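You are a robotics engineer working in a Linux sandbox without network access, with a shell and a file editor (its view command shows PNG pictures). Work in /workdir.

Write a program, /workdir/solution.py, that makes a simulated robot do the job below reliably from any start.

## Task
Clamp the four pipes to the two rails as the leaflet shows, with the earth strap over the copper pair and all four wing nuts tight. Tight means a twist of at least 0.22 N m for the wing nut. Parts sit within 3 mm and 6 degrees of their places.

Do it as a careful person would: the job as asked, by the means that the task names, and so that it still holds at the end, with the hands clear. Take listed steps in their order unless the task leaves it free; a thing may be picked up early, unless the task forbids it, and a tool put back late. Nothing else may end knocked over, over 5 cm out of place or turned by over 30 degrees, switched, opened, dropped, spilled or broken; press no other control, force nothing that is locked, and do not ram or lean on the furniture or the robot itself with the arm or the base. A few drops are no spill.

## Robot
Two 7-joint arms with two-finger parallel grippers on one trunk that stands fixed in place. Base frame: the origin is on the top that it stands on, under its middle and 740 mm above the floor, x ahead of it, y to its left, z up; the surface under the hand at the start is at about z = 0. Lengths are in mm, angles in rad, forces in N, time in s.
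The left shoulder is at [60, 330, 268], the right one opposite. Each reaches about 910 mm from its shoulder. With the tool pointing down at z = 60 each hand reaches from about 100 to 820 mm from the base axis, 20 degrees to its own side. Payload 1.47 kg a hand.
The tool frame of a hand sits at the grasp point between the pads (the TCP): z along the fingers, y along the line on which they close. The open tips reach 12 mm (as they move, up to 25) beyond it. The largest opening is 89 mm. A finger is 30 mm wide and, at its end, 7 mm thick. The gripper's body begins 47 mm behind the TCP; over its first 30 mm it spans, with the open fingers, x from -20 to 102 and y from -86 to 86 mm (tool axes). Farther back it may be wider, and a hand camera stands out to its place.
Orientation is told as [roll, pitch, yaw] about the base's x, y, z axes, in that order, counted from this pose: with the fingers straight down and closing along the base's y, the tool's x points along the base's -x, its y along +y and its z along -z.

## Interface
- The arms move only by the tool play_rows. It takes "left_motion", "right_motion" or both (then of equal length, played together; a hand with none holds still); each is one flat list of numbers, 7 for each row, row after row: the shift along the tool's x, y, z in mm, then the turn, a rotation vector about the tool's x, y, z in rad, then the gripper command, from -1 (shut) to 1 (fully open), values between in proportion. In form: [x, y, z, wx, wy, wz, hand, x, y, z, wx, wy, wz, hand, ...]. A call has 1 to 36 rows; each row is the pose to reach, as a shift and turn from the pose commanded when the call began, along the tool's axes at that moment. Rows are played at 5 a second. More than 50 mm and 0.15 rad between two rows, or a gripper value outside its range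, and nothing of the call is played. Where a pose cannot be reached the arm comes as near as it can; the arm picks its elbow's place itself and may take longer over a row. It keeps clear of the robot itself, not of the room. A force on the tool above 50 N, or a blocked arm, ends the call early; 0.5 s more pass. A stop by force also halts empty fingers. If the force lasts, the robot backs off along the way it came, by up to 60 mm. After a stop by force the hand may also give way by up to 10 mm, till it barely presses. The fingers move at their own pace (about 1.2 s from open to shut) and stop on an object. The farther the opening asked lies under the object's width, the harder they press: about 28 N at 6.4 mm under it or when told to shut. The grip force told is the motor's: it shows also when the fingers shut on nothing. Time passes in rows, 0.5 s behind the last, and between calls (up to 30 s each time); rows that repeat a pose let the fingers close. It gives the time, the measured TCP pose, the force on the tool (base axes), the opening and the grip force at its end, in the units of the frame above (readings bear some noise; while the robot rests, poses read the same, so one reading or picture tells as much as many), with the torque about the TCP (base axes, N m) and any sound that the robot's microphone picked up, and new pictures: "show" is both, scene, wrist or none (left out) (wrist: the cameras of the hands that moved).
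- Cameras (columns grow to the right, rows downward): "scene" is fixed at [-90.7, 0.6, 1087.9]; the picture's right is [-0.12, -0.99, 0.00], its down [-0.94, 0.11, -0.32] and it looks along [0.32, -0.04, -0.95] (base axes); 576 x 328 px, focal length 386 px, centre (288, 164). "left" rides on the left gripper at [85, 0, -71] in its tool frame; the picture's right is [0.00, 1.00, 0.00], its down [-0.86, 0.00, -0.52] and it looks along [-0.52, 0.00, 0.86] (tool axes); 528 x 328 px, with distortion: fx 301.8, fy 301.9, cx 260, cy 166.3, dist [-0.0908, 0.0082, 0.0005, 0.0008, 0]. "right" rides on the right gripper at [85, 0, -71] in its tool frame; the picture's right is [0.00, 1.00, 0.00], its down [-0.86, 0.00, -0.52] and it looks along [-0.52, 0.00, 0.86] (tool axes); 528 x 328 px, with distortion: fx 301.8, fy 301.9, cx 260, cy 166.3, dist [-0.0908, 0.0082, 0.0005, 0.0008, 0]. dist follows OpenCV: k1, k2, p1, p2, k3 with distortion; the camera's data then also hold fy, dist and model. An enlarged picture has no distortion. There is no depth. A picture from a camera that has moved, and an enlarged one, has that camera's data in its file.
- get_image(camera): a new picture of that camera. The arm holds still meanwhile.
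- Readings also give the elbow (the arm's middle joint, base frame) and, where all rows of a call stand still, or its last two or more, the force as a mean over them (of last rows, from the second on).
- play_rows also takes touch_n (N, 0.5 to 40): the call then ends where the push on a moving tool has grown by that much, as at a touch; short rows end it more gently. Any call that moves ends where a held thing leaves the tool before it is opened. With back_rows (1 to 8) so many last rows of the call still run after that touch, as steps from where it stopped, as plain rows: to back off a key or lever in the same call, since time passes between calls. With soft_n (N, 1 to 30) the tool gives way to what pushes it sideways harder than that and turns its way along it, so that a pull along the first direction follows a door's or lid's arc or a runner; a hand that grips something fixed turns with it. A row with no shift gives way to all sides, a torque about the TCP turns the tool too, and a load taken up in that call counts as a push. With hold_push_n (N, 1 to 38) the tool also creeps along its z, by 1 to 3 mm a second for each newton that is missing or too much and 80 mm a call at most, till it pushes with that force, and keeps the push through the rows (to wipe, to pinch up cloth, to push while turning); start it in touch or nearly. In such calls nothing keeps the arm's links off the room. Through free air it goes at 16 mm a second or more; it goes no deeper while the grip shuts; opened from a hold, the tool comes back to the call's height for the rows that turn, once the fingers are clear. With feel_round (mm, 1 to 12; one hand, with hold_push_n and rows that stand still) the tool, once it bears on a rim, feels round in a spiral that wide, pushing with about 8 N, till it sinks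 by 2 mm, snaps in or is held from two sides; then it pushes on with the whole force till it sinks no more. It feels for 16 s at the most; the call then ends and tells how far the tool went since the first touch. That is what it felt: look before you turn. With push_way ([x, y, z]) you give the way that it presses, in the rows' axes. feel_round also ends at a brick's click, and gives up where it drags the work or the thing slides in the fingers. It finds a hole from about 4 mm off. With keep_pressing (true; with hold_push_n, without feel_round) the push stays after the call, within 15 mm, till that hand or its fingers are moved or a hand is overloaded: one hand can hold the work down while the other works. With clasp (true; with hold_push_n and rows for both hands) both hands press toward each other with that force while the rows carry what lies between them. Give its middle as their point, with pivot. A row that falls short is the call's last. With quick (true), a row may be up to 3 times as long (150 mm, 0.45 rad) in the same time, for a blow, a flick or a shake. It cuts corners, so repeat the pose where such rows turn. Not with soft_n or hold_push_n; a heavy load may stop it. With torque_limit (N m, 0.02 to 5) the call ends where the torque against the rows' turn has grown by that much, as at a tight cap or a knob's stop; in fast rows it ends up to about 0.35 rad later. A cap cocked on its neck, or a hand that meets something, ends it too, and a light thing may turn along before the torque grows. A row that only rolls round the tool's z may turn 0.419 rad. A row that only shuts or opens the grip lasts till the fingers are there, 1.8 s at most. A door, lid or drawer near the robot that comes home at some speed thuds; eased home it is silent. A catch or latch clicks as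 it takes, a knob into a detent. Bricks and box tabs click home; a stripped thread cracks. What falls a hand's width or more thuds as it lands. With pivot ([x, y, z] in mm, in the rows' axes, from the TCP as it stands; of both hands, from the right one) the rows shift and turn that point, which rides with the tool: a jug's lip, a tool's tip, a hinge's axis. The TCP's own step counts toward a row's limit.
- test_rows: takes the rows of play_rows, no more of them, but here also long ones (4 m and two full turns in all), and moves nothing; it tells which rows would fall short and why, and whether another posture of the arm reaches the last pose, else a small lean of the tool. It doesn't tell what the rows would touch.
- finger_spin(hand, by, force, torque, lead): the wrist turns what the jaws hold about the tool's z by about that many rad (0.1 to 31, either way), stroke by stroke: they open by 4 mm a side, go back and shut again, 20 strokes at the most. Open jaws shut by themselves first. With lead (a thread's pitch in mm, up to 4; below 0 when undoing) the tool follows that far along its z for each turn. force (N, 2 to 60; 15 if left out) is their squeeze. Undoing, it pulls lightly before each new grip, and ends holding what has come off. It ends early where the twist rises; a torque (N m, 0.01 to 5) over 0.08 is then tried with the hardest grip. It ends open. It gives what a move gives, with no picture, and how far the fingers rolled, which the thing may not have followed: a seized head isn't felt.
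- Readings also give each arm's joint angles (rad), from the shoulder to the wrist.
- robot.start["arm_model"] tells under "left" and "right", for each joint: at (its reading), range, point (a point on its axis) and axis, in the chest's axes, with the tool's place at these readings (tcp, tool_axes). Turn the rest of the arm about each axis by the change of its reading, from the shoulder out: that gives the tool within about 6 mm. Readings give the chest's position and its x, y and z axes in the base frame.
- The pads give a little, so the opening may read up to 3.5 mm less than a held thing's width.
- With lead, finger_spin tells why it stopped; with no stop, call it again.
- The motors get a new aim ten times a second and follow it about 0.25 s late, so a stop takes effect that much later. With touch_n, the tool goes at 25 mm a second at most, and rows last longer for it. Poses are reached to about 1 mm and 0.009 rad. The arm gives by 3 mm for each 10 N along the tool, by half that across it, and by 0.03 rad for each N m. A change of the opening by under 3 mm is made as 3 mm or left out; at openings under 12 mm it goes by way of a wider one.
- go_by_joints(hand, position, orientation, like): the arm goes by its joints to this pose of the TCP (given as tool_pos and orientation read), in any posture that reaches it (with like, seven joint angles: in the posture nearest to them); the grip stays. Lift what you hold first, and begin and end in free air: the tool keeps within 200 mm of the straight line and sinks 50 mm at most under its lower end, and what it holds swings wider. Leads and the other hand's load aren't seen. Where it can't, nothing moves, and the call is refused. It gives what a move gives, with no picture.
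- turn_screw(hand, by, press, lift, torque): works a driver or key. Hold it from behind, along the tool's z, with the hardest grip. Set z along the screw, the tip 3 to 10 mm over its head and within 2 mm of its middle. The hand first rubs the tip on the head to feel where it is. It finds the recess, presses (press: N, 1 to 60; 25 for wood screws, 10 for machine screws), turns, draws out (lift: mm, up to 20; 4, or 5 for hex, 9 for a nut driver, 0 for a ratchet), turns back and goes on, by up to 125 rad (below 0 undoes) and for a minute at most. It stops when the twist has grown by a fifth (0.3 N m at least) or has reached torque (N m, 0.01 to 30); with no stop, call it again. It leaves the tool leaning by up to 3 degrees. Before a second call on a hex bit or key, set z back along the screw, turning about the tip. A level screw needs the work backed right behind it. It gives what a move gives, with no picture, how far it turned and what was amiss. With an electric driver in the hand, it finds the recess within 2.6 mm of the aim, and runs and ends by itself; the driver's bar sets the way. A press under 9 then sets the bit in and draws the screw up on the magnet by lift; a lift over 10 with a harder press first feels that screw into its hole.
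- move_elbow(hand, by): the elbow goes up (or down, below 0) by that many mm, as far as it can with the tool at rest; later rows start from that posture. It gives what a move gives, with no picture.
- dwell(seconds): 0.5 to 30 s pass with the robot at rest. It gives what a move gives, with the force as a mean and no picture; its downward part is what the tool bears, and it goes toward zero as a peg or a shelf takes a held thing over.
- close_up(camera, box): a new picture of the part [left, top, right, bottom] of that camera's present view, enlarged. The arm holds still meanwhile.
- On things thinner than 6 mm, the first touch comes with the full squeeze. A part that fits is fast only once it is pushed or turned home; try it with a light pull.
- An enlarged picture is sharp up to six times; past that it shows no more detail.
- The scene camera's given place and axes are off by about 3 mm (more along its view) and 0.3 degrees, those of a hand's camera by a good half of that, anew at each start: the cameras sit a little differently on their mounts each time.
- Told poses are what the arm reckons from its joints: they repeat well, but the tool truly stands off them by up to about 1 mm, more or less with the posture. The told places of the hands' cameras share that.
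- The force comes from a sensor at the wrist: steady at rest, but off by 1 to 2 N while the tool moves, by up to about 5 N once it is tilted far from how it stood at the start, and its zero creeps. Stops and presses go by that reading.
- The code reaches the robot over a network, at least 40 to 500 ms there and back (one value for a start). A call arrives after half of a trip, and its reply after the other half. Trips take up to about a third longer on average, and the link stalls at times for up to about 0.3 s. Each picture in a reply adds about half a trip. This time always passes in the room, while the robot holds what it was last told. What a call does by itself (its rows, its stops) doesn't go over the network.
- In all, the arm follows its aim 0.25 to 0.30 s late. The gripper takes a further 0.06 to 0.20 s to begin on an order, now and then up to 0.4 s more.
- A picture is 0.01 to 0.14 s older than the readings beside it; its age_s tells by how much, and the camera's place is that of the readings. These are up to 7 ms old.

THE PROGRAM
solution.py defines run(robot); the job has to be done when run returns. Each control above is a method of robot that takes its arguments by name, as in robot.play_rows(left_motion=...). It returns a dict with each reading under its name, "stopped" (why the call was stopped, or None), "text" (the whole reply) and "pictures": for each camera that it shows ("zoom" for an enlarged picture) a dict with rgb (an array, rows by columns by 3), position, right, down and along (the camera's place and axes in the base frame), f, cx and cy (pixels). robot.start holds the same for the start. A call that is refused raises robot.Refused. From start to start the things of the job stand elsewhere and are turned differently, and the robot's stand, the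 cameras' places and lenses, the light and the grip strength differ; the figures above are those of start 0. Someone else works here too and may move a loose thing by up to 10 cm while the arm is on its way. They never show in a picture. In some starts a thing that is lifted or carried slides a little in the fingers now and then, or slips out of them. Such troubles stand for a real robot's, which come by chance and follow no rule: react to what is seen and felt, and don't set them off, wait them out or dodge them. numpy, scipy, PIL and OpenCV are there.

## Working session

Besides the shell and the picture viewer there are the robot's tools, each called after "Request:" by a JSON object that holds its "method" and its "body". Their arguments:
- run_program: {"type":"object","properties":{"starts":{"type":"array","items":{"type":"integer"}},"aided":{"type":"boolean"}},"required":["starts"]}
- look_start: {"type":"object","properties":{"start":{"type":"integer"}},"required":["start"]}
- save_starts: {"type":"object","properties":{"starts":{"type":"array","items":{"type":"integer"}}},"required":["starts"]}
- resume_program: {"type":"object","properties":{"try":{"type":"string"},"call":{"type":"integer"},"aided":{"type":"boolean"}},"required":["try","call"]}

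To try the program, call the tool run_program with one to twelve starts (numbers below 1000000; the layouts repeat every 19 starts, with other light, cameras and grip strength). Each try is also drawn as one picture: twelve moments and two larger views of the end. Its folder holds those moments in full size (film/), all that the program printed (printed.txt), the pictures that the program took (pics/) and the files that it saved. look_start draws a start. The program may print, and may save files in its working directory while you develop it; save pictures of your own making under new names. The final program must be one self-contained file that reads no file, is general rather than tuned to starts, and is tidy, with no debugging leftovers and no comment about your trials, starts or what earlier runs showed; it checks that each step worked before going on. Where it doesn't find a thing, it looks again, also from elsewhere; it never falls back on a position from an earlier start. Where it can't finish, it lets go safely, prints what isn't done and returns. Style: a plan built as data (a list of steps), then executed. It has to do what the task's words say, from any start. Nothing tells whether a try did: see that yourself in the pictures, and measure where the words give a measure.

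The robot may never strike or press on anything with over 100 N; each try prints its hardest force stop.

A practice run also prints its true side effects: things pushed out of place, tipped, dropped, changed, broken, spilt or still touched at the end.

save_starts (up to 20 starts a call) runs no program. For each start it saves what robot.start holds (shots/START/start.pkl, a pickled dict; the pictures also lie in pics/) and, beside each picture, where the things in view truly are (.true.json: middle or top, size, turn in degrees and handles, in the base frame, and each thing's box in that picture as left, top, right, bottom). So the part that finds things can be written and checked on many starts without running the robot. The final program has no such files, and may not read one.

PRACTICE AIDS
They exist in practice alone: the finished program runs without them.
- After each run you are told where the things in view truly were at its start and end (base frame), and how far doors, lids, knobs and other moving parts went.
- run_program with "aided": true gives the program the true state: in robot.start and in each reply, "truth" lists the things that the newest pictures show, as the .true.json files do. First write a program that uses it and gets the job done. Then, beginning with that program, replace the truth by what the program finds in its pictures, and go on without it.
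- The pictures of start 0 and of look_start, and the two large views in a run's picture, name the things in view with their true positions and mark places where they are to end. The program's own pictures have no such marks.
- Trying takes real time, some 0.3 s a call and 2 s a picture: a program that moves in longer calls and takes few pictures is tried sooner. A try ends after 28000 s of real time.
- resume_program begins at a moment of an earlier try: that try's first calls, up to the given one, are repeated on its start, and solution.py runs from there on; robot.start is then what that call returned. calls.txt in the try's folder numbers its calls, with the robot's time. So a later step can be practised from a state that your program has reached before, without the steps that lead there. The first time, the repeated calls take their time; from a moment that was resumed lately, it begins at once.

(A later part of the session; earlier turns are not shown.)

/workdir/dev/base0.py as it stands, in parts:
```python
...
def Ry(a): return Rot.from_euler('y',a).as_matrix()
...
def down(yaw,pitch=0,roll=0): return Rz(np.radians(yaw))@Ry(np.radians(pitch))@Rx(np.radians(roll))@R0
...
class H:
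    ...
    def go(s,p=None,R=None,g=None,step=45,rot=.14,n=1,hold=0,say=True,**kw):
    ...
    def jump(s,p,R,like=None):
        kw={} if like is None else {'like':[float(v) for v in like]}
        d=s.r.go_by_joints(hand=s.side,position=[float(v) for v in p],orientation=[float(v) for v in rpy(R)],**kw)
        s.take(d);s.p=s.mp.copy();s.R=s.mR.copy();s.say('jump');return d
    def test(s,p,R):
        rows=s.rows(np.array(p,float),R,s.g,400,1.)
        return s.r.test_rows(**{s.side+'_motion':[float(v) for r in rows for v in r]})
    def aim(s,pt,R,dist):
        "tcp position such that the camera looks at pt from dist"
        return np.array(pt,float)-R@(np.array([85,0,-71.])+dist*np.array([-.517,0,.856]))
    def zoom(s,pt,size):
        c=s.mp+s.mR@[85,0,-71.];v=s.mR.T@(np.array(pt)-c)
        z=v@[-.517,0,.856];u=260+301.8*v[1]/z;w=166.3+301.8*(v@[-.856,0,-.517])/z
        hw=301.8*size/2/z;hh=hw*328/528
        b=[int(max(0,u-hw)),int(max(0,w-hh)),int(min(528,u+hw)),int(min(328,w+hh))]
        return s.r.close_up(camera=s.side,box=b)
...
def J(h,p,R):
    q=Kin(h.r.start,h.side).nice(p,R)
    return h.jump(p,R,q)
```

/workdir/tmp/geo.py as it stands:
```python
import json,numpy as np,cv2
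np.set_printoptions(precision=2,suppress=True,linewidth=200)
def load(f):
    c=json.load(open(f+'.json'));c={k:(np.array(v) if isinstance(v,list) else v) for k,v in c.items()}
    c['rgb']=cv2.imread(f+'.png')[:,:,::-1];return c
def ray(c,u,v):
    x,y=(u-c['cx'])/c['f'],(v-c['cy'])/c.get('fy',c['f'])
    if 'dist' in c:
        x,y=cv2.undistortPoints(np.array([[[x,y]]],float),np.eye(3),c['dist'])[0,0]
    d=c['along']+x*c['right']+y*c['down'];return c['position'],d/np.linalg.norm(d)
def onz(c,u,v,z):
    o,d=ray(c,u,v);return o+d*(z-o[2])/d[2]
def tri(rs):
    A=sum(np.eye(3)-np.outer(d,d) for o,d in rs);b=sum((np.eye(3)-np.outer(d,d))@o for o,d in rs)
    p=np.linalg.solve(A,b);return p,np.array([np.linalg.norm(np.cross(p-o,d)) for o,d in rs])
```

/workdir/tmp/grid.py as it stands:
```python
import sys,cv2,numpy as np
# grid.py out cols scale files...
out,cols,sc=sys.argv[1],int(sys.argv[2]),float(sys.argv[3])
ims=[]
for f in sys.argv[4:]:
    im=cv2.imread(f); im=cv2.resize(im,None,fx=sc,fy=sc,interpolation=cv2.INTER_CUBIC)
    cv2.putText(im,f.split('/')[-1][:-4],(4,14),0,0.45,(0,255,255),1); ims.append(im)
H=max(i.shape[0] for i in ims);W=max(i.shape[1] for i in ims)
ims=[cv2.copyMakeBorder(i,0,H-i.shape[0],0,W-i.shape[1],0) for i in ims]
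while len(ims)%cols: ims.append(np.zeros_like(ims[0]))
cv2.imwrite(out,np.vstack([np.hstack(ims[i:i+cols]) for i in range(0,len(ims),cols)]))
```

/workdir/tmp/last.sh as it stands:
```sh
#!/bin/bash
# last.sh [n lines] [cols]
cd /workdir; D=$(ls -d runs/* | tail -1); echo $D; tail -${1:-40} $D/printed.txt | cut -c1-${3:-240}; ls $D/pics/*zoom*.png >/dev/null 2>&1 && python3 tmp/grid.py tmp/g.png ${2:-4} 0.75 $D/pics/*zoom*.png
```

Request:
{"method": "run_program", "body": {"starts": [5], "aided": true}}

```text
start 5: the program crashed; ended at 40 s after 22 calls; force stops 0; side effects: none; picture: runs/007_start5/film.png
truly, at the start (base frame, mm): small clamp saddle middle [94.0, 88.0, 11.0], turned 179.0 degrees; small clamp top middle [143.0, -33.0, 11.0], turned -49.0 degrees; hot copper pipe middle [340.0, 303.0, 17.0], turned -90.0 degrees; small clamp saddle middle [238.0, -129.0, 11.0], turned -36.0 degrees; small clamp top middle [614.0, -203.0, 11.0], turned -65.0 degrees; cold copper pipe middle [340.0, 353.0, 17.0], turned -90.0 degrees; large clamp saddle middle [103.0, -153.0, 14.0], turned -60.0 degrees; large clamp top middle [380.0, -107.0, 13.0], turned 170.0 degrees; waste pipe middle [340.0, 408.0, 22.0], turned -90.0 degrees; large clamp saddle middle [251.0, -381.0, 14.0], turned -97.0 degrees; large clamp top middle [407.0, -324.0, 13.0], turned 108.0 degrees; waste pipe middle [340.0, 469.0, 22.0], turned -90.0 degrees; earth strap middle [150.0, 248.0, 10.0], turned -4.0 degrees; wing nut middle [35.0, 176.0, 7.0], turned -54.0 degrees; wing nut middle [135.0, 175.0, 7.0], turned 30.0 degrees; wing nut middle [447.0, 4.0, 7.0], turned -2.0 degrees
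truly, at the end (base frame, mm): small clamp saddle middle [94.0, 88.0, 11.0], turned 179.0 degrees; small clamp top middle [276.0, 153.0, 54.0], turned -90.0 degrees; hot copper pipe middle [340.0, 303.0, 17.0], turned -90.0 degrees; small clamp saddle middle [275.0, 152.0, 32.0], turned -90.0 degrees; small clamp top middle [614.0, -203.0, 11.0], turned -65.0 degrees; cold copper pipe middle [340.0, 353.0, 17.0], turned -90.0 degrees; large clamp saddle middle [103.0, -153.0, 14.0], turned -60.0 degrees; large clamp top middle [380.0, -107.0, 13.0], turned 170.0 degrees; waste pipe middle [340.0, 408.0, 22.0], turned -90.0 degrees; large clamp saddle middle [251.0, -381.0, 14.0], turned -97.0 degrees; large clamp top middle [407.0, -324.0, 13.0], turned 108.0 degrees; waste pipe middle [340.0, 469.0, 22.0], turned -90.0 degrees; earth strap middle [150.0, 248.0, 10.0], turned -4.0 degrees; wing nut middle [82.0, 415.0, 7.0], turned 35.0 degrees; wing nut middle [35.0, 176.0, 7.0], turned -54.0 degrees; wing nut middle [135.0, 175.0, 7.0], turned 30.0 degrees
f 27.8 stopped in row 15 (right hand): the force on the tool changed by as much as was asked; the
right go [275.1 151.   58.6] t 21.8 -> [275.1 151.1  58.6] [ 0.29  0.29 90.01] F [-0.3  0.3  0.1] T [-0.03 -0.04  0.02] open 49.7 gf 0.0 
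right go [275.1 151.  158.6] t 23.0 -> [274.2 151.1 159.1] [ 0.17  0.17 90.01] F [-0.2  0.4  0.1] T [-0.04 -0.03  0.  ] open 49.7 gf 0.0 
right jump t 24.9 -> [142.5 -33.1 170.3] [ -0.11   0.   131.21] F [ 0.   0.3 -0.1] T [-0.03  0.01  0.01] open 49.7 gf 0.1 
right go [143.  -33.   35.6] t 26.5 -> [143.1 -33.3  35. ] [  0.     0.   131.21] F [-0.1  0.   0. ] T [ 0.02 -0.02  0.01] open 49.7 gf 0.1 
right go [143.  -33.   35.6] t 28.2 -> [143.1 -33.3  35. ] [ -0.11   0.   131.21] F [0.  0.  0.3] T [ 0.02 -0.01  0.01] open 30.0 gf 28.4 
right go [143. -33. 150.] t 29.4 -> [143.3 -32.8 150.1] [ -0.11  -0.06 131.21] F [ 0.1  0.2 -0.4] T [0.   0.01 0.01] open 30.0 gf 27.7 
right jump t 32.0 -> [274.7 151.9 149.6] [ 0.23  0.11 90.3 ] F [-0.2 -0.1 -0.7] T [ 0.03 -0.03  0.01] open 30.0 gf 27.8 
right go [275. 152. 121.] t 34.1 -> [275.6 152.  121.7] [-0.17 -0.11 89.73] F [-0.4  0.1 -0.7] T [-0.01 -0.06  0.01] open 30.0 gf 27.6 
right go [275. 152.  50.] t 37.0 -> [275.9 153.   78.2] [-0.11 -0.11 89.73] F [-0.3  0.2  0.6] T [-0.03 -0.04  0.  ] open 30.0 gf 28.1 stopped in row 12 (right hand): the force on the tool changed by as much as was asked; the
right go [275.9 153.   78.2] t 38.4 -> [275.8 153.   78.2] [-0.11 -0.11 89.73] F [-0.2  0.2  0.3] T [-0.01 -0.03  0.  ] open 49.7 gf 0.0 
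right go [275.9 153.  178.2] t 39.6 -> [275.4 152.1 178.1] [-0.11 -0.11 89.73] F [-0.2  0.  -0.6] T [-0.01 -0.05  0.02] open 49.7 gf 0.1 
Traceback (most recent call last):
  File "solution.py", line 100, in run
    J(R,p+[0,0,170],down(120))
    ~^^^^^^^^^^^^^^^^^^^^^^^^^
  File "solution.py", line 81, in J
    return h.jump(p,R,q)
           ~~~~~~^^^^^^^
  File "solution.py", line 38, in jump
    d=s.r.go_by_joints(hand=s.side,position=[float(v) for v in p],orientation=[float(v) for v in rpy(R)],**kw)
Refused: it found no way there; nothing moved
```

```bash
cd /workdir; tmp/last.sh 0; tail -3 runs/007*/calls.txt
```

```text
runs/007_start5
19 37.0 s play_rows
20 38.4 s play_rows
21 39.6 s play_rows
```

View /workdir/tmp/g.png

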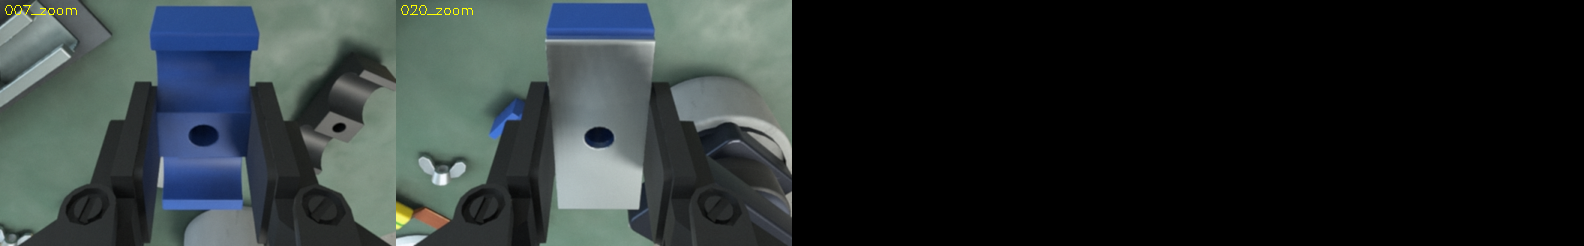

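```bash
cd /workdir/tmp; cat > t3.py <<'E'
from geo import *
import pickle
C={s:pickle.load(open(f'../shots/{s}/start.pkl','rb'))['pictures']['scene'] for s in range(19)}
print('box',tri([ray(C[s],u,v) for s,u,v in [(1,202,305),(4,432,177),(8,396,279),(9,165,231),(13,196,270),(18,118,179)]]))
print('foot',tri([ray(C[s],u,v) for s,u,v in [(1,284,210),(4,359,217),(8,298,239),(9,290,206),(13,284,215),(18,215,209),(6,325,272),(7,208,241),(10,208,183)]]))
print('elbow',tri([ray(C[s],u,v) for s,u,v in [(4,424,217),(18,130,214)]]))
def proj(c,p):
    v=np.array(p)-c['position'];return (c['cx']+c['f']*(v@c['right'])/(v@c['along']),c['cy']+c['f']*(v@c['down'])/(v@c['along']))
ims=[]
for s in (4,6,7,10,18,15):
    im=cv2.resize(C[s]['rgb'][:,:,::-1],None,fx=1,fy=1)
    for z in range(0,900,100):
        u,v=proj(C[s],[0,0,z]);cv2.circle(im,(int(u),int(v)),2,(0,0,255),-1)
        u,v=proj(C[s],[-20-z*.1,0,z]);cv2.circle(im,(int(u),int(v)),2,(0,255,255),-1)
    ims.append(im)
cv2.imwrite('g.png',np.vstack([np.hstack(ims[:3]),np.hstack(ims[3:])]))
E
python3 t3.py
```

```text
box (array([-120.89,    1.83,  817.57]), array([23.44,  2.54, 20.14,  8.84,  8.99, 12.21]))
foot (array([ 2.36, -7.38, 88.84]), array([22.1 , 20.64,  6.97, 19.34, 22.37, 18.04, 14.27,  5.59,  4.74]))
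elbow (array([-159.51,   -7.46,  709.98]), array([2.58, 2.58]))
```

View /workdir/tmp/g.png

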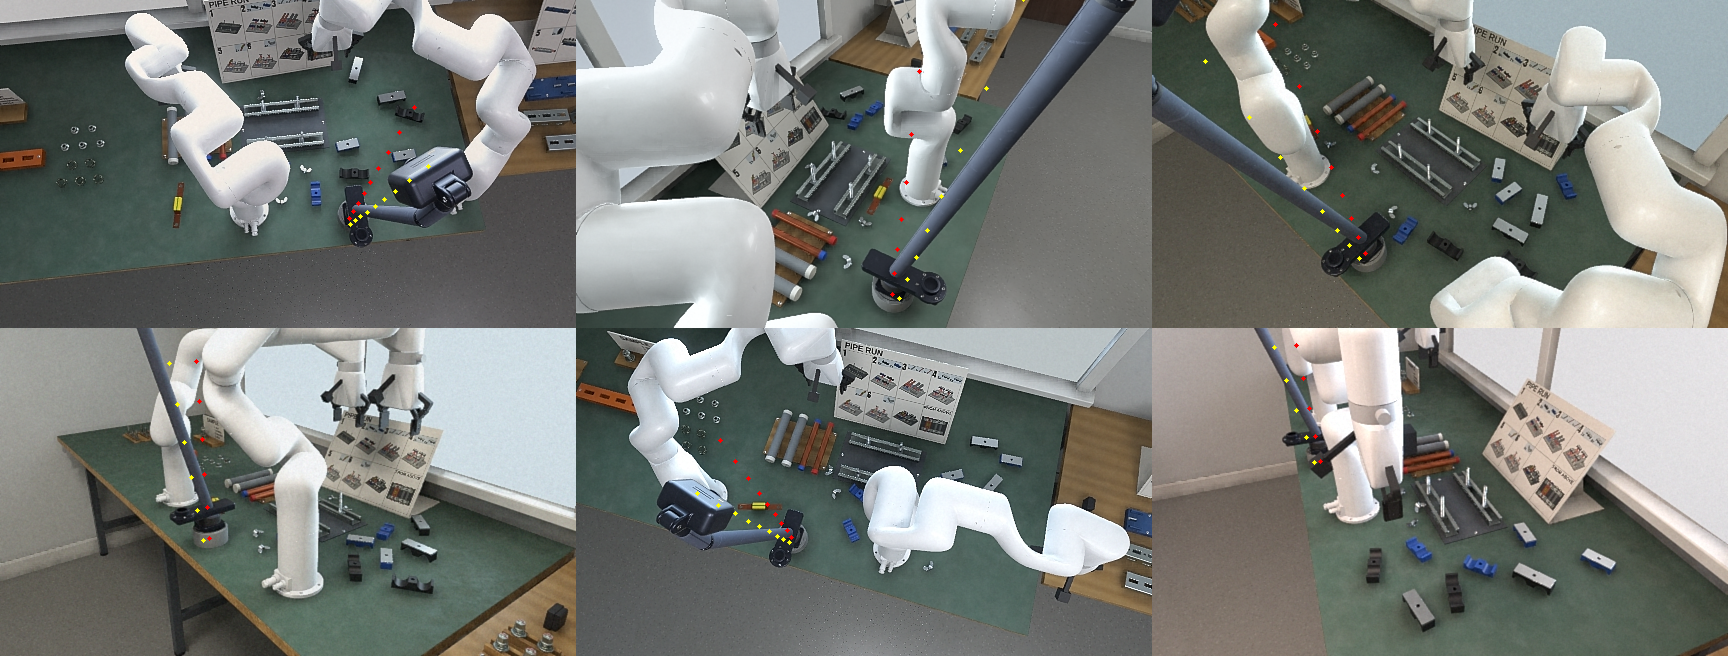

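```bash
cd /workdir; cat > dev/e5.py <<'E'
def run(robot):
    L=H(robot,'left');R=H(robot,'right')
    J(L,[400,450,300],down(180))
    J(R,[340,-330,200],down(180))
    B=np.array([60,-330,0.])
    first=True
    for r in (100,130,160,190):
      for yaw in (0,45,90,135,180):
        out=[]
        for lean in (0,10,20,30,-10):
            # lean>0: hand's body leans away from the base
            Rm=Ry(np.radians(lean))@down(yaw)
            tip=B+[r,0,2];p=tip-Rm@[0,0,24.5]
            t0=time.time();d=R.test(p,Rm);t=d['text']
            if first: print(d);first=False
            s='ok' if 'fall short' not in t else 'other' if 'no clear posture' not in t else 'NO'
            if r==130 and yaw==180: print(t,time.time()-t0)
            out.append(s)
        print(r,yaw,out)
    for r,yaw,lean in [(160,180,0),(130,180,0),(130,90,0),(100,180,20),(130,180,20)]:
        Rm=Ry(np.radians(lean))@down(yaw);p=B+[r,0,20]-Rm@[0,0,24.5]
        try:
            R.jump([340,-330,200],down(180),[0,-.5,0,2.5,0,1,0])
            R.jump(p+[0,0,100],Rm);print(r,yaw,lean,R.q)
            print(R.test(p,Rm)['text'])
        except robot.Refused as e: print(r,yaw,lean,e)
E
cat dev/base0.py dev/e5.py > solution.py
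```

```text
(no output)
```

Request:
{"method": "run_program", "body": {"starts": [11]}}

```text
start 11: the program ran to its end; ended at 44 s after 116 calls; force stops 0; side effects: none; picture: runs/008_start11/film.png
truly, at the start (base frame, mm): small clamp top middle [216.0, -286.0, 11.0], turned 44.0 degrees; hot copper pipe middle [340.0, 403.0, 17.0], turned -90.0 degrees; small clamp saddle middle [308.0, 5.0, 11.0], turned -33.0 degrees; small clamp top middle [413.0, -72.0, 11.0], turned -53.0 degrees; cold copper pipe middle [340.0, 453.0, 17.0], turned -90.0 degrees; large clamp saddle middle [120.0, -75.0, 14.0], turned 45.0 degrees; large clamp top middle [378.0, -174.0, 13.0], turned -41.0 degrees; waste pipe middle [340.0, 508.0, 22.0], turned -90.0 degrees; large clamp saddle middle [219.0, -116.0, 14.0], turned -62.0 degrees; large clamp top middle [495.0, -96.0, 13.0], turned -104.0 degrees; waste pipe middle [340.0, 569.0, 22.0], turned -90.0 degrees; earth strap middle [201.0, 350.0, 10.0], turned 86.0 degrees; wing nut middle [170.0, 492.0, 7.0], turned 36.0 degrees; wing nut middle [467.0, 338.0, 7.0], turned 95.0 degrees; wing nut middle [479.0, 108.0, 7.0], turned 112.0 degrees; wing nut middle [143.0, 127.0, 7.0], turned 95.0 degrees
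truly, at the end (base frame, mm): small clamp top middle [216.0, -286.0, 11.0], turned 44.0 degrees; hot copper pipe middle [340.0, 403.0, 17.0], turned -90.0 degrees; small clamp saddle middle [308.0, 5.0, 11.0], turned -33.0 degrees; small clamp top middle [413.0, -72.0, 11.0], turned -53.0 degrees; cold copper pipe middle [340.0, 453.0, 17.0], turned -90.0 degrees; large clamp saddle middle [120.0, -75.0, 14.0], turned 45.0 degrees; large clamp top middle [378.0, -174.0, 13.0], turned -41.0 degrees; waste pipe middle [340.0, 508.0, 22.0], turned -90.0 degrees; large clamp saddle middle [219.0, -116.0, 14.0], turned -62.0 degrees; large clamp top middle [495.0, -96.0, 13.0], turned -104.0 degrees; waste pipe middle [340.0, 569.0, 22.0], turned -90.0 degrees; earth strap middle [201.0, 350.0, 10.0], turned 86.0 degrees; wing nut middle [170.0, 492.0, 7.0], turned 36.0 degrees; wing nut middle [467.0, 338.0, 7.0], turned 95.0 degrees; wing nut middle [479.0, 108.0, 7.0], turned 112.0 degrees; wing nut middle [143.0, 127.0, 7.0], turned 95.0 degrees
ght hand would fall short: row 1 (row 1: joint 4 at its end (1 is at the shoulder); short by 89.0 mm and 0.07 rad; no clear posture reaches the last pose from here; it does with the tool turned by [0.0, 0.262, 0.0] rad about the base axes) 0.15387725830078125
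130 180 ['other', 'ok', 'ok', 'ok', 'NO']
160 0 ['NO', 'ok', 'ok', 'ok', 'NO']
160 45 ['other', 'ok', 'ok', 'ok', 'other']
160 90 ['NO', 'ok', 'ok', 'ok', 'NO']
160 135 ['other', 'ok', 'ok', 'ok', 'other']
160 180 ['other', 'ok', 'ok', 'ok', 'other']
190 0 ['ok', 'ok', 'ok', 'ok', 'NO']
190 45 ['ok', 'ok', 'ok', 'ok', 'other']
190 90 ['ok', 'ok', 'ok', 'ok', 'other']
190 135 ['ok', 'ok', 'ok', 'ok', 'other']
190 180 ['ok', 'ok', 'ok', 'ok', 'other']
right jump t 30.4 -> [ 340.1 -330.2  200.1] [  -0.11   -0.11 -179.79] F [ 0.1 -0.2 -0.5] T [ 0.02  0.   -0.01] open 88.8 gf 0.1 
right jump t 32.3 -> [ 219.8 -330.3  144.3] [  0.11   0.   179.91] F [-0.2  0.1 -0.3] T [-0.02 -0.03  0.  ] open 88.8 gf 0.0 
160 180 0 [-0.7  -1.53  0.67  3.05  0.67  1.6  -0.65]
right hand would fall short: row 1 (row 1: joint 2, 4 at its end (1 is at the shoulder); short by 22.0 mm and 0.0 rad; another posture of the arm reaches the last pose)
right jump t 34.4 -> [ 340.3 -329.8  199.2] [  0.    -0.29 179.91] F [ 0.1  0.  -0.1] T [0.01 0.   0.  ] open 88.8 gf 0.1 
right jump t 36.4 -> [ 190.3 -330.   144. ] [  -0.11    0.   -179.98] F [ 0.1 -0.4 -0.2] T [ 0.06  0.01 -0.01] open 88.8 gf 0.1 
130 180 0 [ 0.   -1.54 -0.01  3.16 -0.01  1.53  0.  ]
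right hand would fall short: row 1 (row 1: joint 2, 4 at its end (1 is at the shoulder); short by 66.0 mm and 0.0 rad; another posture of the arm reaches the last pose)
right jump t 38.5 -> [ 340.3 -330.1  200. ] [  0.23  -0.4  179.79] F [-0.6  0.   0.1] T [ 0.01 -0.1   0.  ] open 88.8 gf 0.0 
130 90 0 it found no way there; nothing moved
right jump t 39.6 -> [ 340.  -330.1  199.8] [  0.17  -0.23 179.68] F [-0.4  0.1  0.2] T [-0.02 -0.06 -0.01] open 88.8 gf 0.1 
right jump t 41.0 -> [ 168.2 -329.7  142.9] [   0.11  -19.82 -179.91] F [ 0.   0.1 -0.2] T [-0.02  0.    0.  ] open 88.8 gf 0.1 
100 180 20 [-0.39 -1.1   0.4   3.    0.26  1.57 -0.31]
every row is in reach
right jump t 42.8 -> [ 340.1 -330.1  199.8] [ -0.11  -0.11 179.98] F [-0.3  0.   0. ] T [ 0.   -0.05 -0.01] open 88.8 gf 0.0 
right jump t 44.1 -> [ 197.8 -330.3  142.9] [  0.11 -19.82 179.97] F [-0.4 -0.4 -0.2] T [ 0.06 -0.04 -0.02] open 88.8 gf 0.0 
130 180 20 [ 0.06 -0.86 -0.06  2.94 -0.04  1.41  0.04]
every row is in reach
```

```bash
cd /workdir; D=$(ls -d runs/* | tail -1); grep -v jump $D/printed.txt | cut -c1-420
```

```text
{'stopped': None, 'text': 'right hand would fall short: row 3, 4 (row 3: joint 2, 4 at its end (1 is at the shoulder); short by 12.0 mm and 0.14 rad; no clear posture reaches the last pose from here)', 'right hand would fall short': 'row 3, 4 (row 3: joint 2, 4 at its end (1 is at the shoulder); short by 12.0 mm and 0.14 rad; no clear posture reaches the last pose from here)', 'pictures': {}}
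100 0 ['NO', 'NO', 'NO', 'NO', 'NO']
100 45 ['NO', 'NO', 'NO', 'NO', 'NO']
100 90 ['NO', 'NO', 'NO', 'NO', 'NO']
100 135 ['NO', 'NO', 'NO', 'NO', 'NO']
100 180 ['NO', 'NO', 'ok', 'ok', 'NO']
130 0 ['NO', 'NO', 'NO', 'ok', 'NO']
130 45 ['NO', 'other', 'ok', 'ok', 'NO']
130 90 ['NO', 'NO', 'NO', 'ok', 'NO']
130 135 ['other', 'ok', 'ok', 'ok', 'NO']
right hand would fall short: row 1 (row 1: joint 4 at its end (1 is at the shoulder); short by 53.0 mm and 0.0 rad; another posture of the arm reaches the last pose) 0.256450891494751
every row is in reach 0.17718100547790527
every row is in reach 0.07416701316833496
every row is in reach 0.07649946212768555
right hand would fall short: row 1 (row 1: joint 4 at its end (1 is at the shoulder); short by 89.0 mm and 0.07 rad; no clear posture reaches the last pose from here; it does with the tool turned by [0.0, 0.262, 0.0] rad about the base axes) 0.15387725830078125
130 180 ['other', 'ok', 'ok', 'ok', 'NO']
160 0 ['NO', 'ok', 'ok', 'ok', 'NO']
160 45 ['other', 'ok', 'ok', 'ok', 'other']
160 90 ['NO', 'ok', 'ok', 'ok', 'NO']
160 135 ['other', 'ok', 'ok', 'ok', 'other']
160 180 ['other', 'ok', 'ok', 'ok', 'other']
190 0 ['ok', 'ok', 'ok', 'ok', 'NO']
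190 45 ['ok', 'ok', 'ok', 'ok', 'other']
190 90 ['ok', 'ok', 'ok', 'ok', 'other']
190 135 ['ok', 'ok', 'ok', 'ok', 'other']
190 180 ['ok', 'ok', 'ok', 'ok', 'other']
160 180 0 [-0.7  -1.53  0.67  3.05  0.67  1.6  -0.65]
right hand would fall short: row 1 (row 1: joint 2, 4 at its end (1 is at the shoulder); short by 22.0 mm and 0.0 rad; another posture of the arm reaches the last pose)
130 180 0 [ 0.   -1.54 -0.01  3.16 -0.01  1.53  0.  ]
right hand would fall short: row 1 (row 1: joint 2, 4 at its end (1 is at the shoulder); short by 66.0 mm and 0.0 rad; another posture of the arm reaches the last pose)
130 90 0 it found no way there; nothing moved
100 180 20 [-0.39 -1.1   0.4   3.    0.26  1.57 -0.31]
every row is in reach
130 180 20 [ 0.06 -0.86 -0.06  2.94 -0.04  1.41  0.04]
every row is in reach
```

```bash
cd /workdir; cat > dev/e6.py <<'E'
def nuts(d):
    t=d['truth'];t=t if isinstance(t,list) else t['things']
    return [(k['centre'],k['yaw'],k['tilt']) for k in t if k['name']=='wing nut']
def run(robot):
    L=H(robot,'left');R=H(robot,'right')
    R.jump([150,-700,300],down(100))
    a=np.array([np.cos(np.radians(-60)),np.sin(np.radians(-60)),0]);n=np.array([135,175,0.])
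    Rm=down(120,-10);tip=n+a*11+[0,0,1+15*np.sin(np.radians(10))]
    p=tip-Rm@[0,0,24.5]
    L.jump(p-Rm@[0,0,120],Rm,[1.1,-.8,0,2.8,0,1,0])
    L.go(p,Rm,g=55,hold=2)
    L.go(g=0,hold=1)
    L.go(p-Rm@[0,0,150])
    L.zoom(L.mp+L.mR@[0,0,25],70)
    T=np.array([150,720,0.]);Rm=down(77+180,65)
    L.jump([300,500,250],down(200),[-.5,-.5,0,2.4,0,1,0])
    L.jump(T+[0,0,170],Rm,[-1.3,-.5,0,2.8,0,2,0]);print(L.q)
    L.zoom(L.mp+L.mR@[0,0,25],70)
    L.go(T+[0,0,45],Rm)
    L.go(T+[0,0,10],Rm,touch_n=3,step=2)
    d=L.zoom(L.mp+L.mR@[0,0,25],70)
    L.go(g=55,hold=2)
    d=L.zoom(L.mp+L.mR@[0,0,25],70)
    L.go(L.p+[0,0,150])
    Rm=down(257,31);L.jump(L.aim(T+[5,20,10],Rm,220),Rm,L.q)
    d=L.zoom(T+[5,20,10],80)
    d=robot.get_image(camera='left');print(nuts(d))
E
cat dev/base0.py dev/e6.py > solution.py
```

```text
(no output)
```

Request:
{"method": "resume_program", "body": {"try": "007_start5", "call": 21, "aided": true}}

```text
start 5: the program crashed; ended at 53 s after 8 calls; force stops 0; side effects: pc nut2 is still touched; picture: runs/009_start5/film.png
truly, at the start (base frame, mm): small clamp saddle middle [94.0, 88.0, 11.0], turned 179.0 degrees; small clamp top middle [143.0, -33.0, 11.0], turned -49.0 degrees; hot copper pipe middle [340.0, 303.0, 17.0], turned -90.0 degrees; small clamp saddle middle [238.0, -129.0, 11.0], turned -36.0 degrees; small clamp top middle [614.0, -203.0, 11.0], turned -65.0 degrees; cold copper pipe middle [340.0, 353.0, 17.0], turned -90.0 degrees; large clamp saddle middle [103.0, -153.0, 14.0], turned -60.0 degrees; large clamp top middle [380.0, -107.0, 13.0], turned 170.0 degrees; waste pipe middle [340.0, 408.0, 22.0], turned -90.0 degrees; large clamp saddle middle [251.0, -381.0, 14.0], turned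 -97.0 degrees; large clamp top middle [407.0, -324.0, 13.0], turned 108.0 degrees; waste pipe middle [340.0, 469.0, 22.0], turned -90.0 degrees; earth strap middle [150.0, 248.0, 10.0], turned -4.0 degrees; wing nut middle [35.0, 176.0, 7.0], turned -54.0 degrees; wing nut middle [135.0, 175.0, 7.0], turned 30.0 degrees; wing nut middle [447.0, 4.0, 7.0], turned -2.0 degrees
truly, at the end (base frame, mm): small clamp saddle middle [94.0, 88.0, 11.0], turned 179.0 degrees; small clamp top middle [276.0, 153.0, 54.0], turned -90.0 degrees; hot copper pipe middle [340.0, 303.0, 17.0], turned -90.0 degrees; small clamp saddle middle [275.0, 152.0, 32.0], turned -90.0 degrees; small clamp top middle [614.0, -203.0, 11.0], turned -65.0 degrees; cold copper pipe middle [340.0, 353.0, 17.0], turned -90.0 degrees; large clamp saddle middle [103.0, -153.0, 14.0], turned -60.0 degrees; large clamp top middle [380.0, -107.0, 13.0], turned 170.0 degrees; waste pipe middle [340.0, 408.0, 22.0], turned -90.0 degrees; large clamp saddle middle [251.0, -381.0, 14.0], turned -97.0 degrees; large clamp top middle [407.0, -324.0, 13.0], turned 108.0 degrees; waste pipe middle [340.0, 469.0, 22.0], turned -90.0 degrees; earth strap middle [150.0, 248.0, 10.0], turned -4.0 degrees; wing nut middle [82.0, 415.0, 7.0], turned 35.0 degrees; wing nut middle [35.0, 176.0, 7.0], turned -54.0 degrees; wing nut middle [280.0, 504.0, 225.0], turned 141.0 degrees
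right jump t 42.7 -> [ 149.9 -700.2  300.3] [-0.23 -0.17 99.92] F [-0.2  0.3  0.1] T [-0.04 -0.04  0.01] open 49.7 gf 0.0 
left jump t 45.2 -> [152.3 143.4 145.5] [ -0.29  -9.97 120.09] F [ 0.2 -0.1  0.1] T [0.03 0.02 0.01] open 88.8 gf 0.0 
left go [142.63 161.79  27.73] t 46.8 -> [143.1 162.1  28.2] [  0.17 -10.08 120.09] F [0.2 0.1 0.1] T [-0.02  0.03  0.01] open 54.8 gf 0.0 
left go [142.63 161.79  27.73] t 48.8 -> [143.1 162.   28.3] [  0.17 -10.08 120.09] F [ 0.  -0.1  0.5] T [-0.02 -0.01  0.01] open 10.8 gf 28.1 
left go [155.65 139.23 175.45] t 50.4 -> [156.1 140.1 175.7] [  0.17 -10.08 119.98] F [ 0.   0.  -0.4] T [0.   0.01 0.  ] open 10.8 gf 27.6 
left jump t 53.2 -> [299.9 500.2 249.7] [  -0.23   -0.11 -159.97] F [ 0.1  0.1 -0.7] T [0.01 0.01 0.01] open 10.8 gf 28.0 
Traceback (most recent call last):
  File "solution.py", line 98, in run
    L.jump(T+[0,0,170],Rm,[-1.3,-.5,0,2.8,0,2,0]);print(L.q)
    ~~~~~~^^^^^^^^^^^^^^^^^^^^^^^^^^^^^^^^^^^^^^^
  File "solution.py", line 38, in jump
    d=s.r.go_by_joints(hand=s.side,position=[float(v) for v in p],orientation=[float(v) for v in rpy(R)],**kw)
Refused: it found no way there; nothing moved
```

```bash
cd /workdir; tmp/last.sh 0 5; tail -3 runs/009*/calls.txt
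```

```text
runs/009_start5
26 50.4 s play_rows
27 50.5 s close_up
28 53.2 s go_by_joints
```

View /workdir/tmp/g.png

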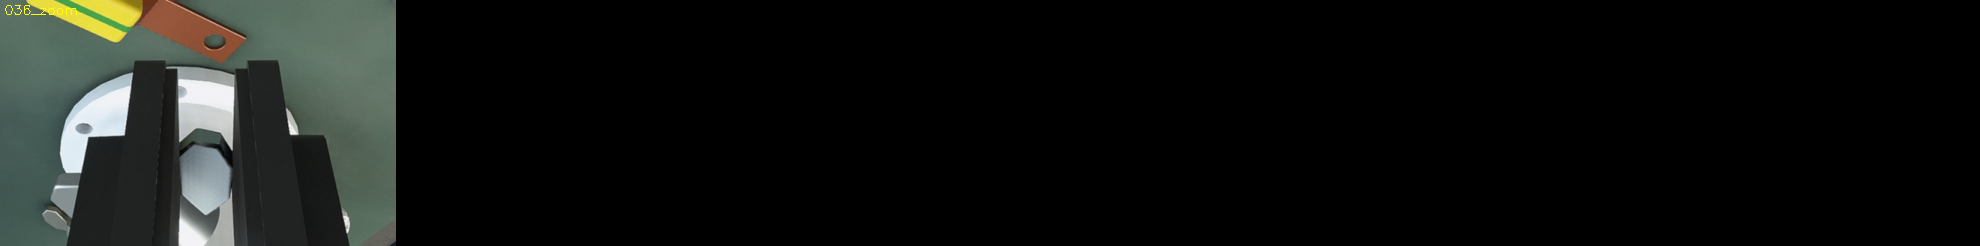

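```bash
cd /workdir; cat > dev/e6.py <<'E'
def nuts(d):
    t=d['truth'];t=t if isinstance(t,list) else t['things']
    return [(k['centre'],k['yaw'],k['tilt']) for k in t if k['name']=='wing nut']
def run(robot):
    L=H(robot,'left');R=H(robot,'right')
    R.jump([150,-700,300],down(100))
    a=np.array([np.cos(np.radians(-60)),np.sin(np.radians(-60)),0]);n=np.array([135,175,0.])
    Rm=down(120,-4);tip=n+a*9
    p=tip-Rm@[0,0,24.5]
    L.jump(p-Rm@[0,0,120],Rm,[1.1,-.8,0,2.8,0,1,0])
    L.go(p+[0,0,12],Rm,g=47,hold=2)
    L.zoom(L.mp+L.mR@[0,0,35],70)
    L.go(p-[0,0,5],Rm,touch_n=2,step=2)
    L.go(L.p+[0,0,1.2])
    L.go(g=0,hold=1)
    L.go(p-Rm@[0,0,150])
    L.zoom(L.mp+L.mR@[0,0,25],70)
    T=np.array([130,830,0.]);Rm=down(82+180,70)
    L.jump([300,500,250],down(200),[-.5,-.5,0,2.4,0,1,0])
    L.jump(T+[0,0,170],Rm,[-1.3,-.5,0,2.8,0,2,0]);print(L.q)
    L.zoom(L.mp+L.mR@[0,0,25],70)
    L.go(T+[0,0,45],Rm)
    L.go(T+[0,0,10],Rm,touch_n=3,step=2)
    d=L.zoom(L.mp+L.mR@[0,0,25],70)
    L.go(g=55,hold=2)
    d=L.zoom(L.mp+L.mR@[0,0,25],70)
    L.go(L.p+[0,0,150])
    Rm=down(257,31);L.jump(L.aim(T+[5,20,10],Rm,220),Rm,L.q)
    d=L.zoom(T+[5,20,10],80)
    d=robot.get_image(camera='left');print(nuts(d))
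E
cat dev/base0.py dev/e6.py > solution.py
```

```text
(no output)
```

Request:
{"method": "resume_program", "body": {"try": "007_start5", "call": 21, "aided": true}}

```text
start 5: the program crashed; ended at 63 s after 13 calls; force stops 0; side effects: pc nut2 is still touched; picture: runs/010_start5/film.png
truly, at the start (base frame, mm): small clamp saddle middle [94.0, 88.0, 11.0], turned 179.0 degrees; small clamp top middle [143.0, -33.0, 11.0], turned -49.0 degrees; hot copper pipe middle [340.0, 303.0, 17.0], turned -90.0 degrees; small clamp saddle middle [238.0, -129.0, 11.0], turned -36.0 degrees; small clamp top middle [614.0, -203.0, 11.0], turned -65.0 degrees; cold copper pipe middle [340.0, 353.0, 17.0], turned -90.0 degrees; large clamp saddle middle [103.0, -153.0, 14.0], turned -60.0 degrees; large clamp top middle [380.0, -107.0, 13.0], turned 170.0 degrees; waste pipe middle [340.0, 408.0, 22.0], turned -90.0 degrees; large clamp saddle middle [251.0, -381.0, 14.0], turned -97.0 degrees; large clamp top middle [407.0, -324.0, 13.0], turned 108.0 degrees; waste pipe middle [340.0, 469.0, 22.0], turned -90.0 degrees; earth strap middle [150.0, 248.0, 10.0], turned -4.0 degrees; wing nut middle [35.0, 176.0, 7.0], turned -54.0 degrees; wing nut middle [135.0, 175.0, 7.0], turned 30.0 degrees; wing nut middle [447.0, 4.0, 7.0], turned -2.0 degrees
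truly, at the end (base frame, mm): small clamp saddle middle [94.0, 88.0, 11.0], turned 179.0 degrees; small clamp top middle [276.0, 153.0, 54.0], turned -90.0 degrees; hot copper pipe middle [340.0, 303.0, 17.0], turned -90.0 degrees; small clamp saddle middle [275.0, 152.0, 32.0], turned -90.0 degrees; small clamp top middle [614.0, -203.0, 11.0], turned -65.0 degrees; cold copper pipe middle [340.0, 353.0, 17.0], turned -90.0 degrees; large clamp saddle middle [103.0, -153.0, 14.0], turned -60.0 degrees; large clamp top middle [380.0, -107.0, 13.0], turned 170.0 degrees; waste pipe middle [340.0, 408.0, 22.0], turned -90.0 degrees; large clamp saddle middle [251.0, -381.0, 14.0], turned -97.0 degrees; large clamp top middle [407.0, -324.0, 13.0], turned 108.0 degrees; waste pipe middle [340.0, 469.0, 22.0], turned -90.0 degrees; earth strap middle [150.0, 248.0, 10.0], turned -4.0 degrees; wing nut middle [82.0, 415.0, 7.0], turned 35.0 degrees; wing nut middle [35.0, 176.0, 7.0], turned -54.0 degrees; wing nut middle [132.0, 846.0, 89.0], turned 172.0 degrees
right jump t 42.7 -> [ 149.9 -700.2  300.3] [-0.23 -0.17 99.92] F [-0.2  0.3  0.1] T [-0.04 -0.04  0.01] open 49.7 gf 0.0 
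left jump t 45.0 -> [144.4 158.5 143.8] [ -0.11  -4.01 120.21] F [ 0.2 -0.1 -0.2] T [0.02 0.02 0.  ] open 88.8 gf 0.0 
left go [140.35 165.73  36.44] t 47.7 -> [140.1 165.5  36.5] [  0.11  -4.01 119.92] F [ 0.1 -0.1 -0.1] T [0.02 0.01 0.01] open 46.7 gf 0.0 
left go [140.35 165.73  19.44] t 50.2 -> [140.3 165.6  24.4] [  0.11  -4.01 119.98] F [ 0.3 -0.2  0.7] T [0.   0.02 0.01] open 46.7 gf 0.0 stopped in row 9 (left hand): the force on the tool changed by as much as was asked; the c
left go [140.3 165.6  25.6] t 51.0 -> [140.2 165.6  25.2] [  0.11  -4.01 119.92] F [0.  0.  0.1] T [-0.01  0.    0.01] open 46.7 gf 0.2 
left go [140.3 165.6  25.6] t 52.7 -> [140.4 165.5  25.2] [  0.11  -4.01 119.92] F [ 0.1 -0.2  0.5] T [0.02 0.   0.01] open 38.9 gf 27.0 
left go [145.59 156.66 174.07] t 54.1 -> [145.7 156.5 173.1] [  0.11  -4.01 119.92] F [ 0.1 -0.2 -0.8] T [0.04 0.02 0.  ] open 38.9 gf 26.3 
left jump t 57.9 -> [300.4 500.1 249.6] [  -0.      0.11 -160.14] F [ 0.1  0.  -0.4] T [0.01 0.01 0.01] open 38.9 gf 27.2 
left jump t 62.0 -> [130.8 830.1 169.3] [ -0.29  69.67 -98.2 ] F [ 0.6 -0.2  0.6] T [-0.05  0.08  0.05] open 38.9 gf 27.3 
[-0.03 -1.47 -1.66  2.66 -2.82  0.92  1.45]
left go [130. 830.  45.] t 63.2 -> [129.5 830.8 105. ] [ -0.23  69.61 -98.09] F [ 0.8 -0.2  0.8] T [-0.07  0.09  0.08] open 38.9 gf 27.0 
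    TEXT ['left hand out of reach, approached as far as the arm can: row 2 (row 2: joint 5 at its end (1 is at the shoulder); short by 18.0 mm and 0.0 rad)']
Traceback (most recent call last):
  File "solution.py", line 104, in run
    L.go(T+[0,0,10],Rm,touch_n=3,step=2)
    ~~~~^^^^^^^^^^^^^^^^^^^^^^^^^^^^^^^^
  File "solution.py", line 25, in go
    assert len(rows)<=36,len(rows)
           ^^^^^^^^^^^^^
AssertionError: 48
```

```bash
cd /workdir; tmp/last.sh 0 3; tail -3 runs/010*/calls.txt
```

```text
runs/010_start5
32 62.0 s go_by_joints
33 62.1 s close_up
34 63.2 s play_rows
```

View /workdir/tmp/g.png

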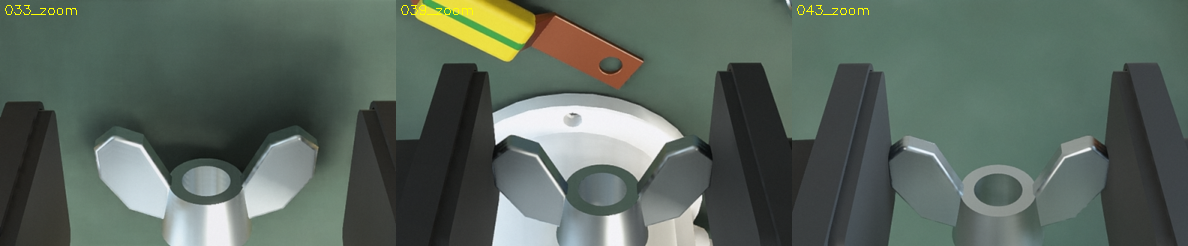

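```bash
cd /workdir; cat >> dev/base0.py <<'E'
class Kin:
    def __init__(s,start,side):
        m=start['arm_model'][side];C=np.array(start['chest axes'],float).T;c=np.array(start['chest position'],float)
        s.at=np.array(m['at']);s.lim=np.array(m['range']);s.pt=np.array(m['point'])@C.T+c;s.ax=np.array(m['axis'])@C.T
        s.ax/=np.linalg.norm(s.ax,axis=1)[:,None]
        s.tcp=C@m['tcp']+c;s.Rt=Rot.from_matrix(C@np.array(m['tool_axes']).T).as_matrix();s.sgn=np.sign(s.ax[0,2])
        s.K=np.cross(np.eye(3)[None],s.ax[:,None]);s.K2=s.K@s.K
    def fk(s,q):
        n=len(q);R=np.tile(np.eye(3),(n,1,1));t=np.zeros((n,3));P=[];A=[]
        for i in range(7):
            p=R@s.pt[i]+t;P.append(p);A.append(R@s.ax[i]);a=(q[:,i]-s.at[i])[:,None,None]
            R=R@(np.eye(3)+np.sin(a)*s.K[i]+(1-np.cos(a))*s.K2[i]);t=p-R@s.pt[i]
        return R@s.tcp+t,R@s.Rt,np.stack(P,1),np.stack(A,1)
    def ik(s,p,R,q):
        q=np.array(q,float)
        for it in range(40):
            a,B,P,A=s.fk(q);e=np.c_[(p-a)/200,Rot.from_matrix(R@B.transpose(0,2,1)).as_rotvec()]
            J=np.concatenate([np.cross(A,a[:,None]-P)/200,A],2);J[:,2]=0
            dq=(J@np.linalg.solve(J.transpose(0,2,1)@J+2e-3*np.eye(6),e[...,None]))[...,0]
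            q+=dq*np.minimum(1,.5/(abs(dq).max(1)+1e-9))[:,None]
            q[:,6]=(q[:,6]+np.pi)%(2*np.pi)-np.pi;q[:,:6]=np.clip(q[:,:6],s.lim[:6,0],s.lim[:6,1])
        return q,np.linalg.norm(e,axis=1)<3e-3
    def nice(s,p,R):
        w=np.array(p)-247*R[:,2]-s.pt[0];az=np.arctan2(w[1],w[0]);out=np.arcsin(R[:2,2]@[np.cos(az),np.sin(az)])
        q=np.array([[az*s.sgn-k*.7,0,k,2.3,0,.84-out,0] for k in (0,.4,-.4,.8,-.8)])
        q,ok=s.ik(np.array(p,float),R,q)
        for a,b in zip(q,ok):
            if b and abs(a[6])<3.04: return a
        print('no ik',q,ok)
E
cat > dev/e7.py <<'E'
def nuts(d):
    t=d['truth'];t=t if isinstance(t,list) else t['things']
    return [(k['centre'],k['yaw'],k['tilt']) for k in t if k['name']=='wing nut']
def run(robot):
    L=H(robot,'left');R=H(robot,'right')
    T=np.array([130,830,0.]);Rm=down(82+180,70)
    J(L,T+[0,0,170],Rm);print(L.q)
    L.go(T+[0,0,45],Rm);print(L.q)
    L.go(T+[0,0,10],Rm,touch_n=3,step=2)
    d=L.zoom(L.mp+L.mR@[0,0,25],70)
    L.go(g=55,hold=2)
    d=L.zoom(L.mp+L.mR@[0,0,25],70)
    L.go(L.p+[0,0,150])
    Rm=down(257,31);J(L,L.aim(T+[5,20,10],Rm,220),Rm)
    d=L.zoom(T+[5,20,10],80)
    d=robot.get_image(camera='left');print(nuts(d))
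E
cat dev/base0.py dev/e7.py > solution.py
```

```text
(no output)
```

Request:
{"method": "resume_program", "body": {"try": "010_start5", "call": 31, "aided": true}}

```text
start 5: the program crashed; ended at 58 s after 1 calls; force stops 0; side effects: pc nut2 is still touched; picture: runs/011_start5/film.png
truly, at the start (base frame, mm): small clamp saddle middle [94.0, 88.0, 11.0], turned 179.0 degrees; small clamp top middle [143.0, -33.0, 11.0], turned -49.0 degrees; hot copper pipe middle [340.0, 303.0, 17.0], turned -90.0 degrees; small clamp saddle middle [238.0, -129.0, 11.0], turned -36.0 degrees; small clamp top middle [614.0, -203.0, 11.0], turned -65.0 degrees; cold copper pipe middle [340.0, 353.0, 17.0], turned -90.0 degrees; large clamp saddle middle [103.0, -153.0, 14.0], turned -60.0 degrees; large clamp top middle [380.0, -107.0, 13.0], turned 170.0 degrees; waste pipe middle [340.0, 408.0, 22.0], turned -90.0 degrees; large clamp saddle middle [251.0, -381.0, 14.0], turned -97.0 degrees; large clamp top middle [407.0, -324.0, 13.0], turned 108.0 degrees; waste pipe middle [340.0, 469.0, 22.0], turned -90.0 degrees; earth strap middle [150.0, 248.0, 10.0], turned -4.0 degrees; wing nut middle [35.0, 176.0, 7.0], turned -54.0 degrees; wing nut middle [135.0, 175.0, 7.0], turned 30.0 degrees; wing nut middle [447.0, 4.0, 7.0], turned -2.0 degrees
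truly, at the end (base frame, mm): small clamp saddle middle [94.0, 88.0, 11.0], turned 179.0 degrees; small clamp top middle [276.0, 153.0, 54.0], turned -90.0 degrees; hot copper pipe middle [340.0, 303.0, 17.0], turned -90.0 degrees; small clamp saddle middle [275.0, 152.0, 32.0], turned -90.0 degrees; small clamp top middle [614.0, -203.0, 11.0], turned -65.0 degrees; cold copper pipe middle [340.0, 353.0, 17.0], turned -90.0 degrees; large clamp saddle middle [103.0, -153.0, 14.0], turned -60.0 degrees; large clamp top middle [380.0, -107.0, 13.0], turned 170.0 degrees; waste pipe middle [340.0, 408.0, 22.0], turned -90.0 degrees; large clamp saddle middle [251.0, -381.0, 14.0], turned -97.0 degrees; large clamp top middle [407.0, -324.0, 13.0], turned 108.0 degrees; waste pipe middle [340.0, 469.0, 22.0], turned -90.0 degrees; earth strap middle [150.0, 248.0, 10.0], turned -4.0 degrees; wing nut middle [82.0, 415.0, 7.0], turned 35.0 degrees; wing nut middle [35.0, 176.0, 7.0], turned -54.0 degrees; wing nut middle [293.0, 498.0, 230.0], turned 110.0 degrees
Traceback (most recent call last):
  File "solution.py", line 117, in run
    J(L,T+[0,0,170],Rm);print(L.q)
    ~^^^^^^^^^^^^^^^^^^
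  File "solution.py", line 81, in J
    return h.jump(p,R,q)
           ~~~~~~^^^^^^^
  File "solution.py", line 38, in jump
    d=s.r.go_by_joints(hand=s.side,position=[float(v) for v in p],orientation=[float(v) for v in rpy(R)],**kw)
Refused: it found no way there; nothing moved
```

```bash
cd /workdir; tmp/last.sh 0 3; tail -3 runs/011*/calls.txt
```

```text
runs/011_start5
29 54.1 s play_rows
30 54.2 s close_up
31 57.9 s go_by_joints
```

View /workdir/tmp/g.png

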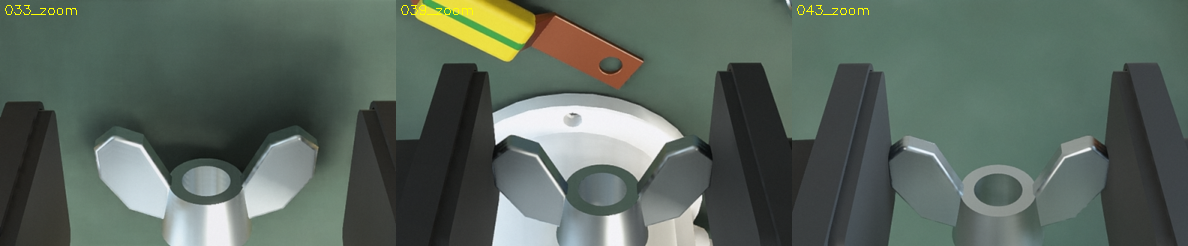

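```bash
cd /workdir; cat > tmp/t4.py <<'E'
import sys,pickle;sys.path.insert(0,'/workdir/dev')
from base0 import *
st=pickle.load(open('/workdir/shots/5/start.pkl','rb'));K=Kin(st,'left')
q0=K.nice([300,500,250],down(200));T=np.array([130,830,0.]);Rm=down(262,70)
print(q0)
for z in (170,100,20):
    q1=K.nice(T+[0,0,z],Rm);print(q1)
q1=K.nice(T+[0,0,170],Rm)
Q=q0+np.linspace(0,1,8)[:,None]*(q1-q0);print(K.fk(Q)[0]);print(K.fk(Q)[2][-1])
print(K.fk(np.zeros((1,7))))
E
python3 tmp/t4.py
```

```text
[-0.62 -0.63  0.    2.54  0.    1.24 -0.27]
[-1.43  0.37  0.    2.73 -0.   -1.18 -0.  ]
[-1.43  0.68  0.    2.62 -0.   -1.38 -0.  ]
[-1.43  1.    0.    2.45 -0.   -1.52 -0.  ]
[[300.   500.   250.  ]
 [330.35 573.3  224.07]
 [338.59 646.67 202.16]
 [325.59 714.04 184.96]
 [293.82 769.9  172.96]
 [247.21 809.72 166.46]
 [190.73 830.3  165.52]
 [130.   830.   170.  ]]
[[ 59.77 330.02 268.  ]
 [ 59.77 330.02 268.  ]
 [ 74.54 435.43 541.01]
 [ 81.35 483.86 521.99]
 [ 94.05 574.64 183.05]
 [ 94.05 574.64 183.05]
 [110.38 690.63 221.3 ]]
(array([[ -41.1 ,  329.98, 1150.32]]), array([[[-1.,  0.,  0.],
        [-0., -1.,  0.],
        [ 0.,  0.,  1.]]]), array([[[  59.77,  330.02,  268.  ],
        [  59.77,  330.02,  268.  ],
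        [  59.82,  330.02,  561.02],
        [ 112.29,  330.03,  561.06],
        [  34.81,  330.07,  903.52],
        [  34.81,  330.07,  903.52],
        [ -41.19,  330.  , 1000.52]]]), array([[[ 0.,  0., -1.],
        [-0.,  1.,  0.],
        [ 0.,  0., -1.],
        [-0.,  1., -0.],
        [ 0., -0., -1.],
        [-0.,  1., -0.],
        [-0., -0., -1.]]]))
```

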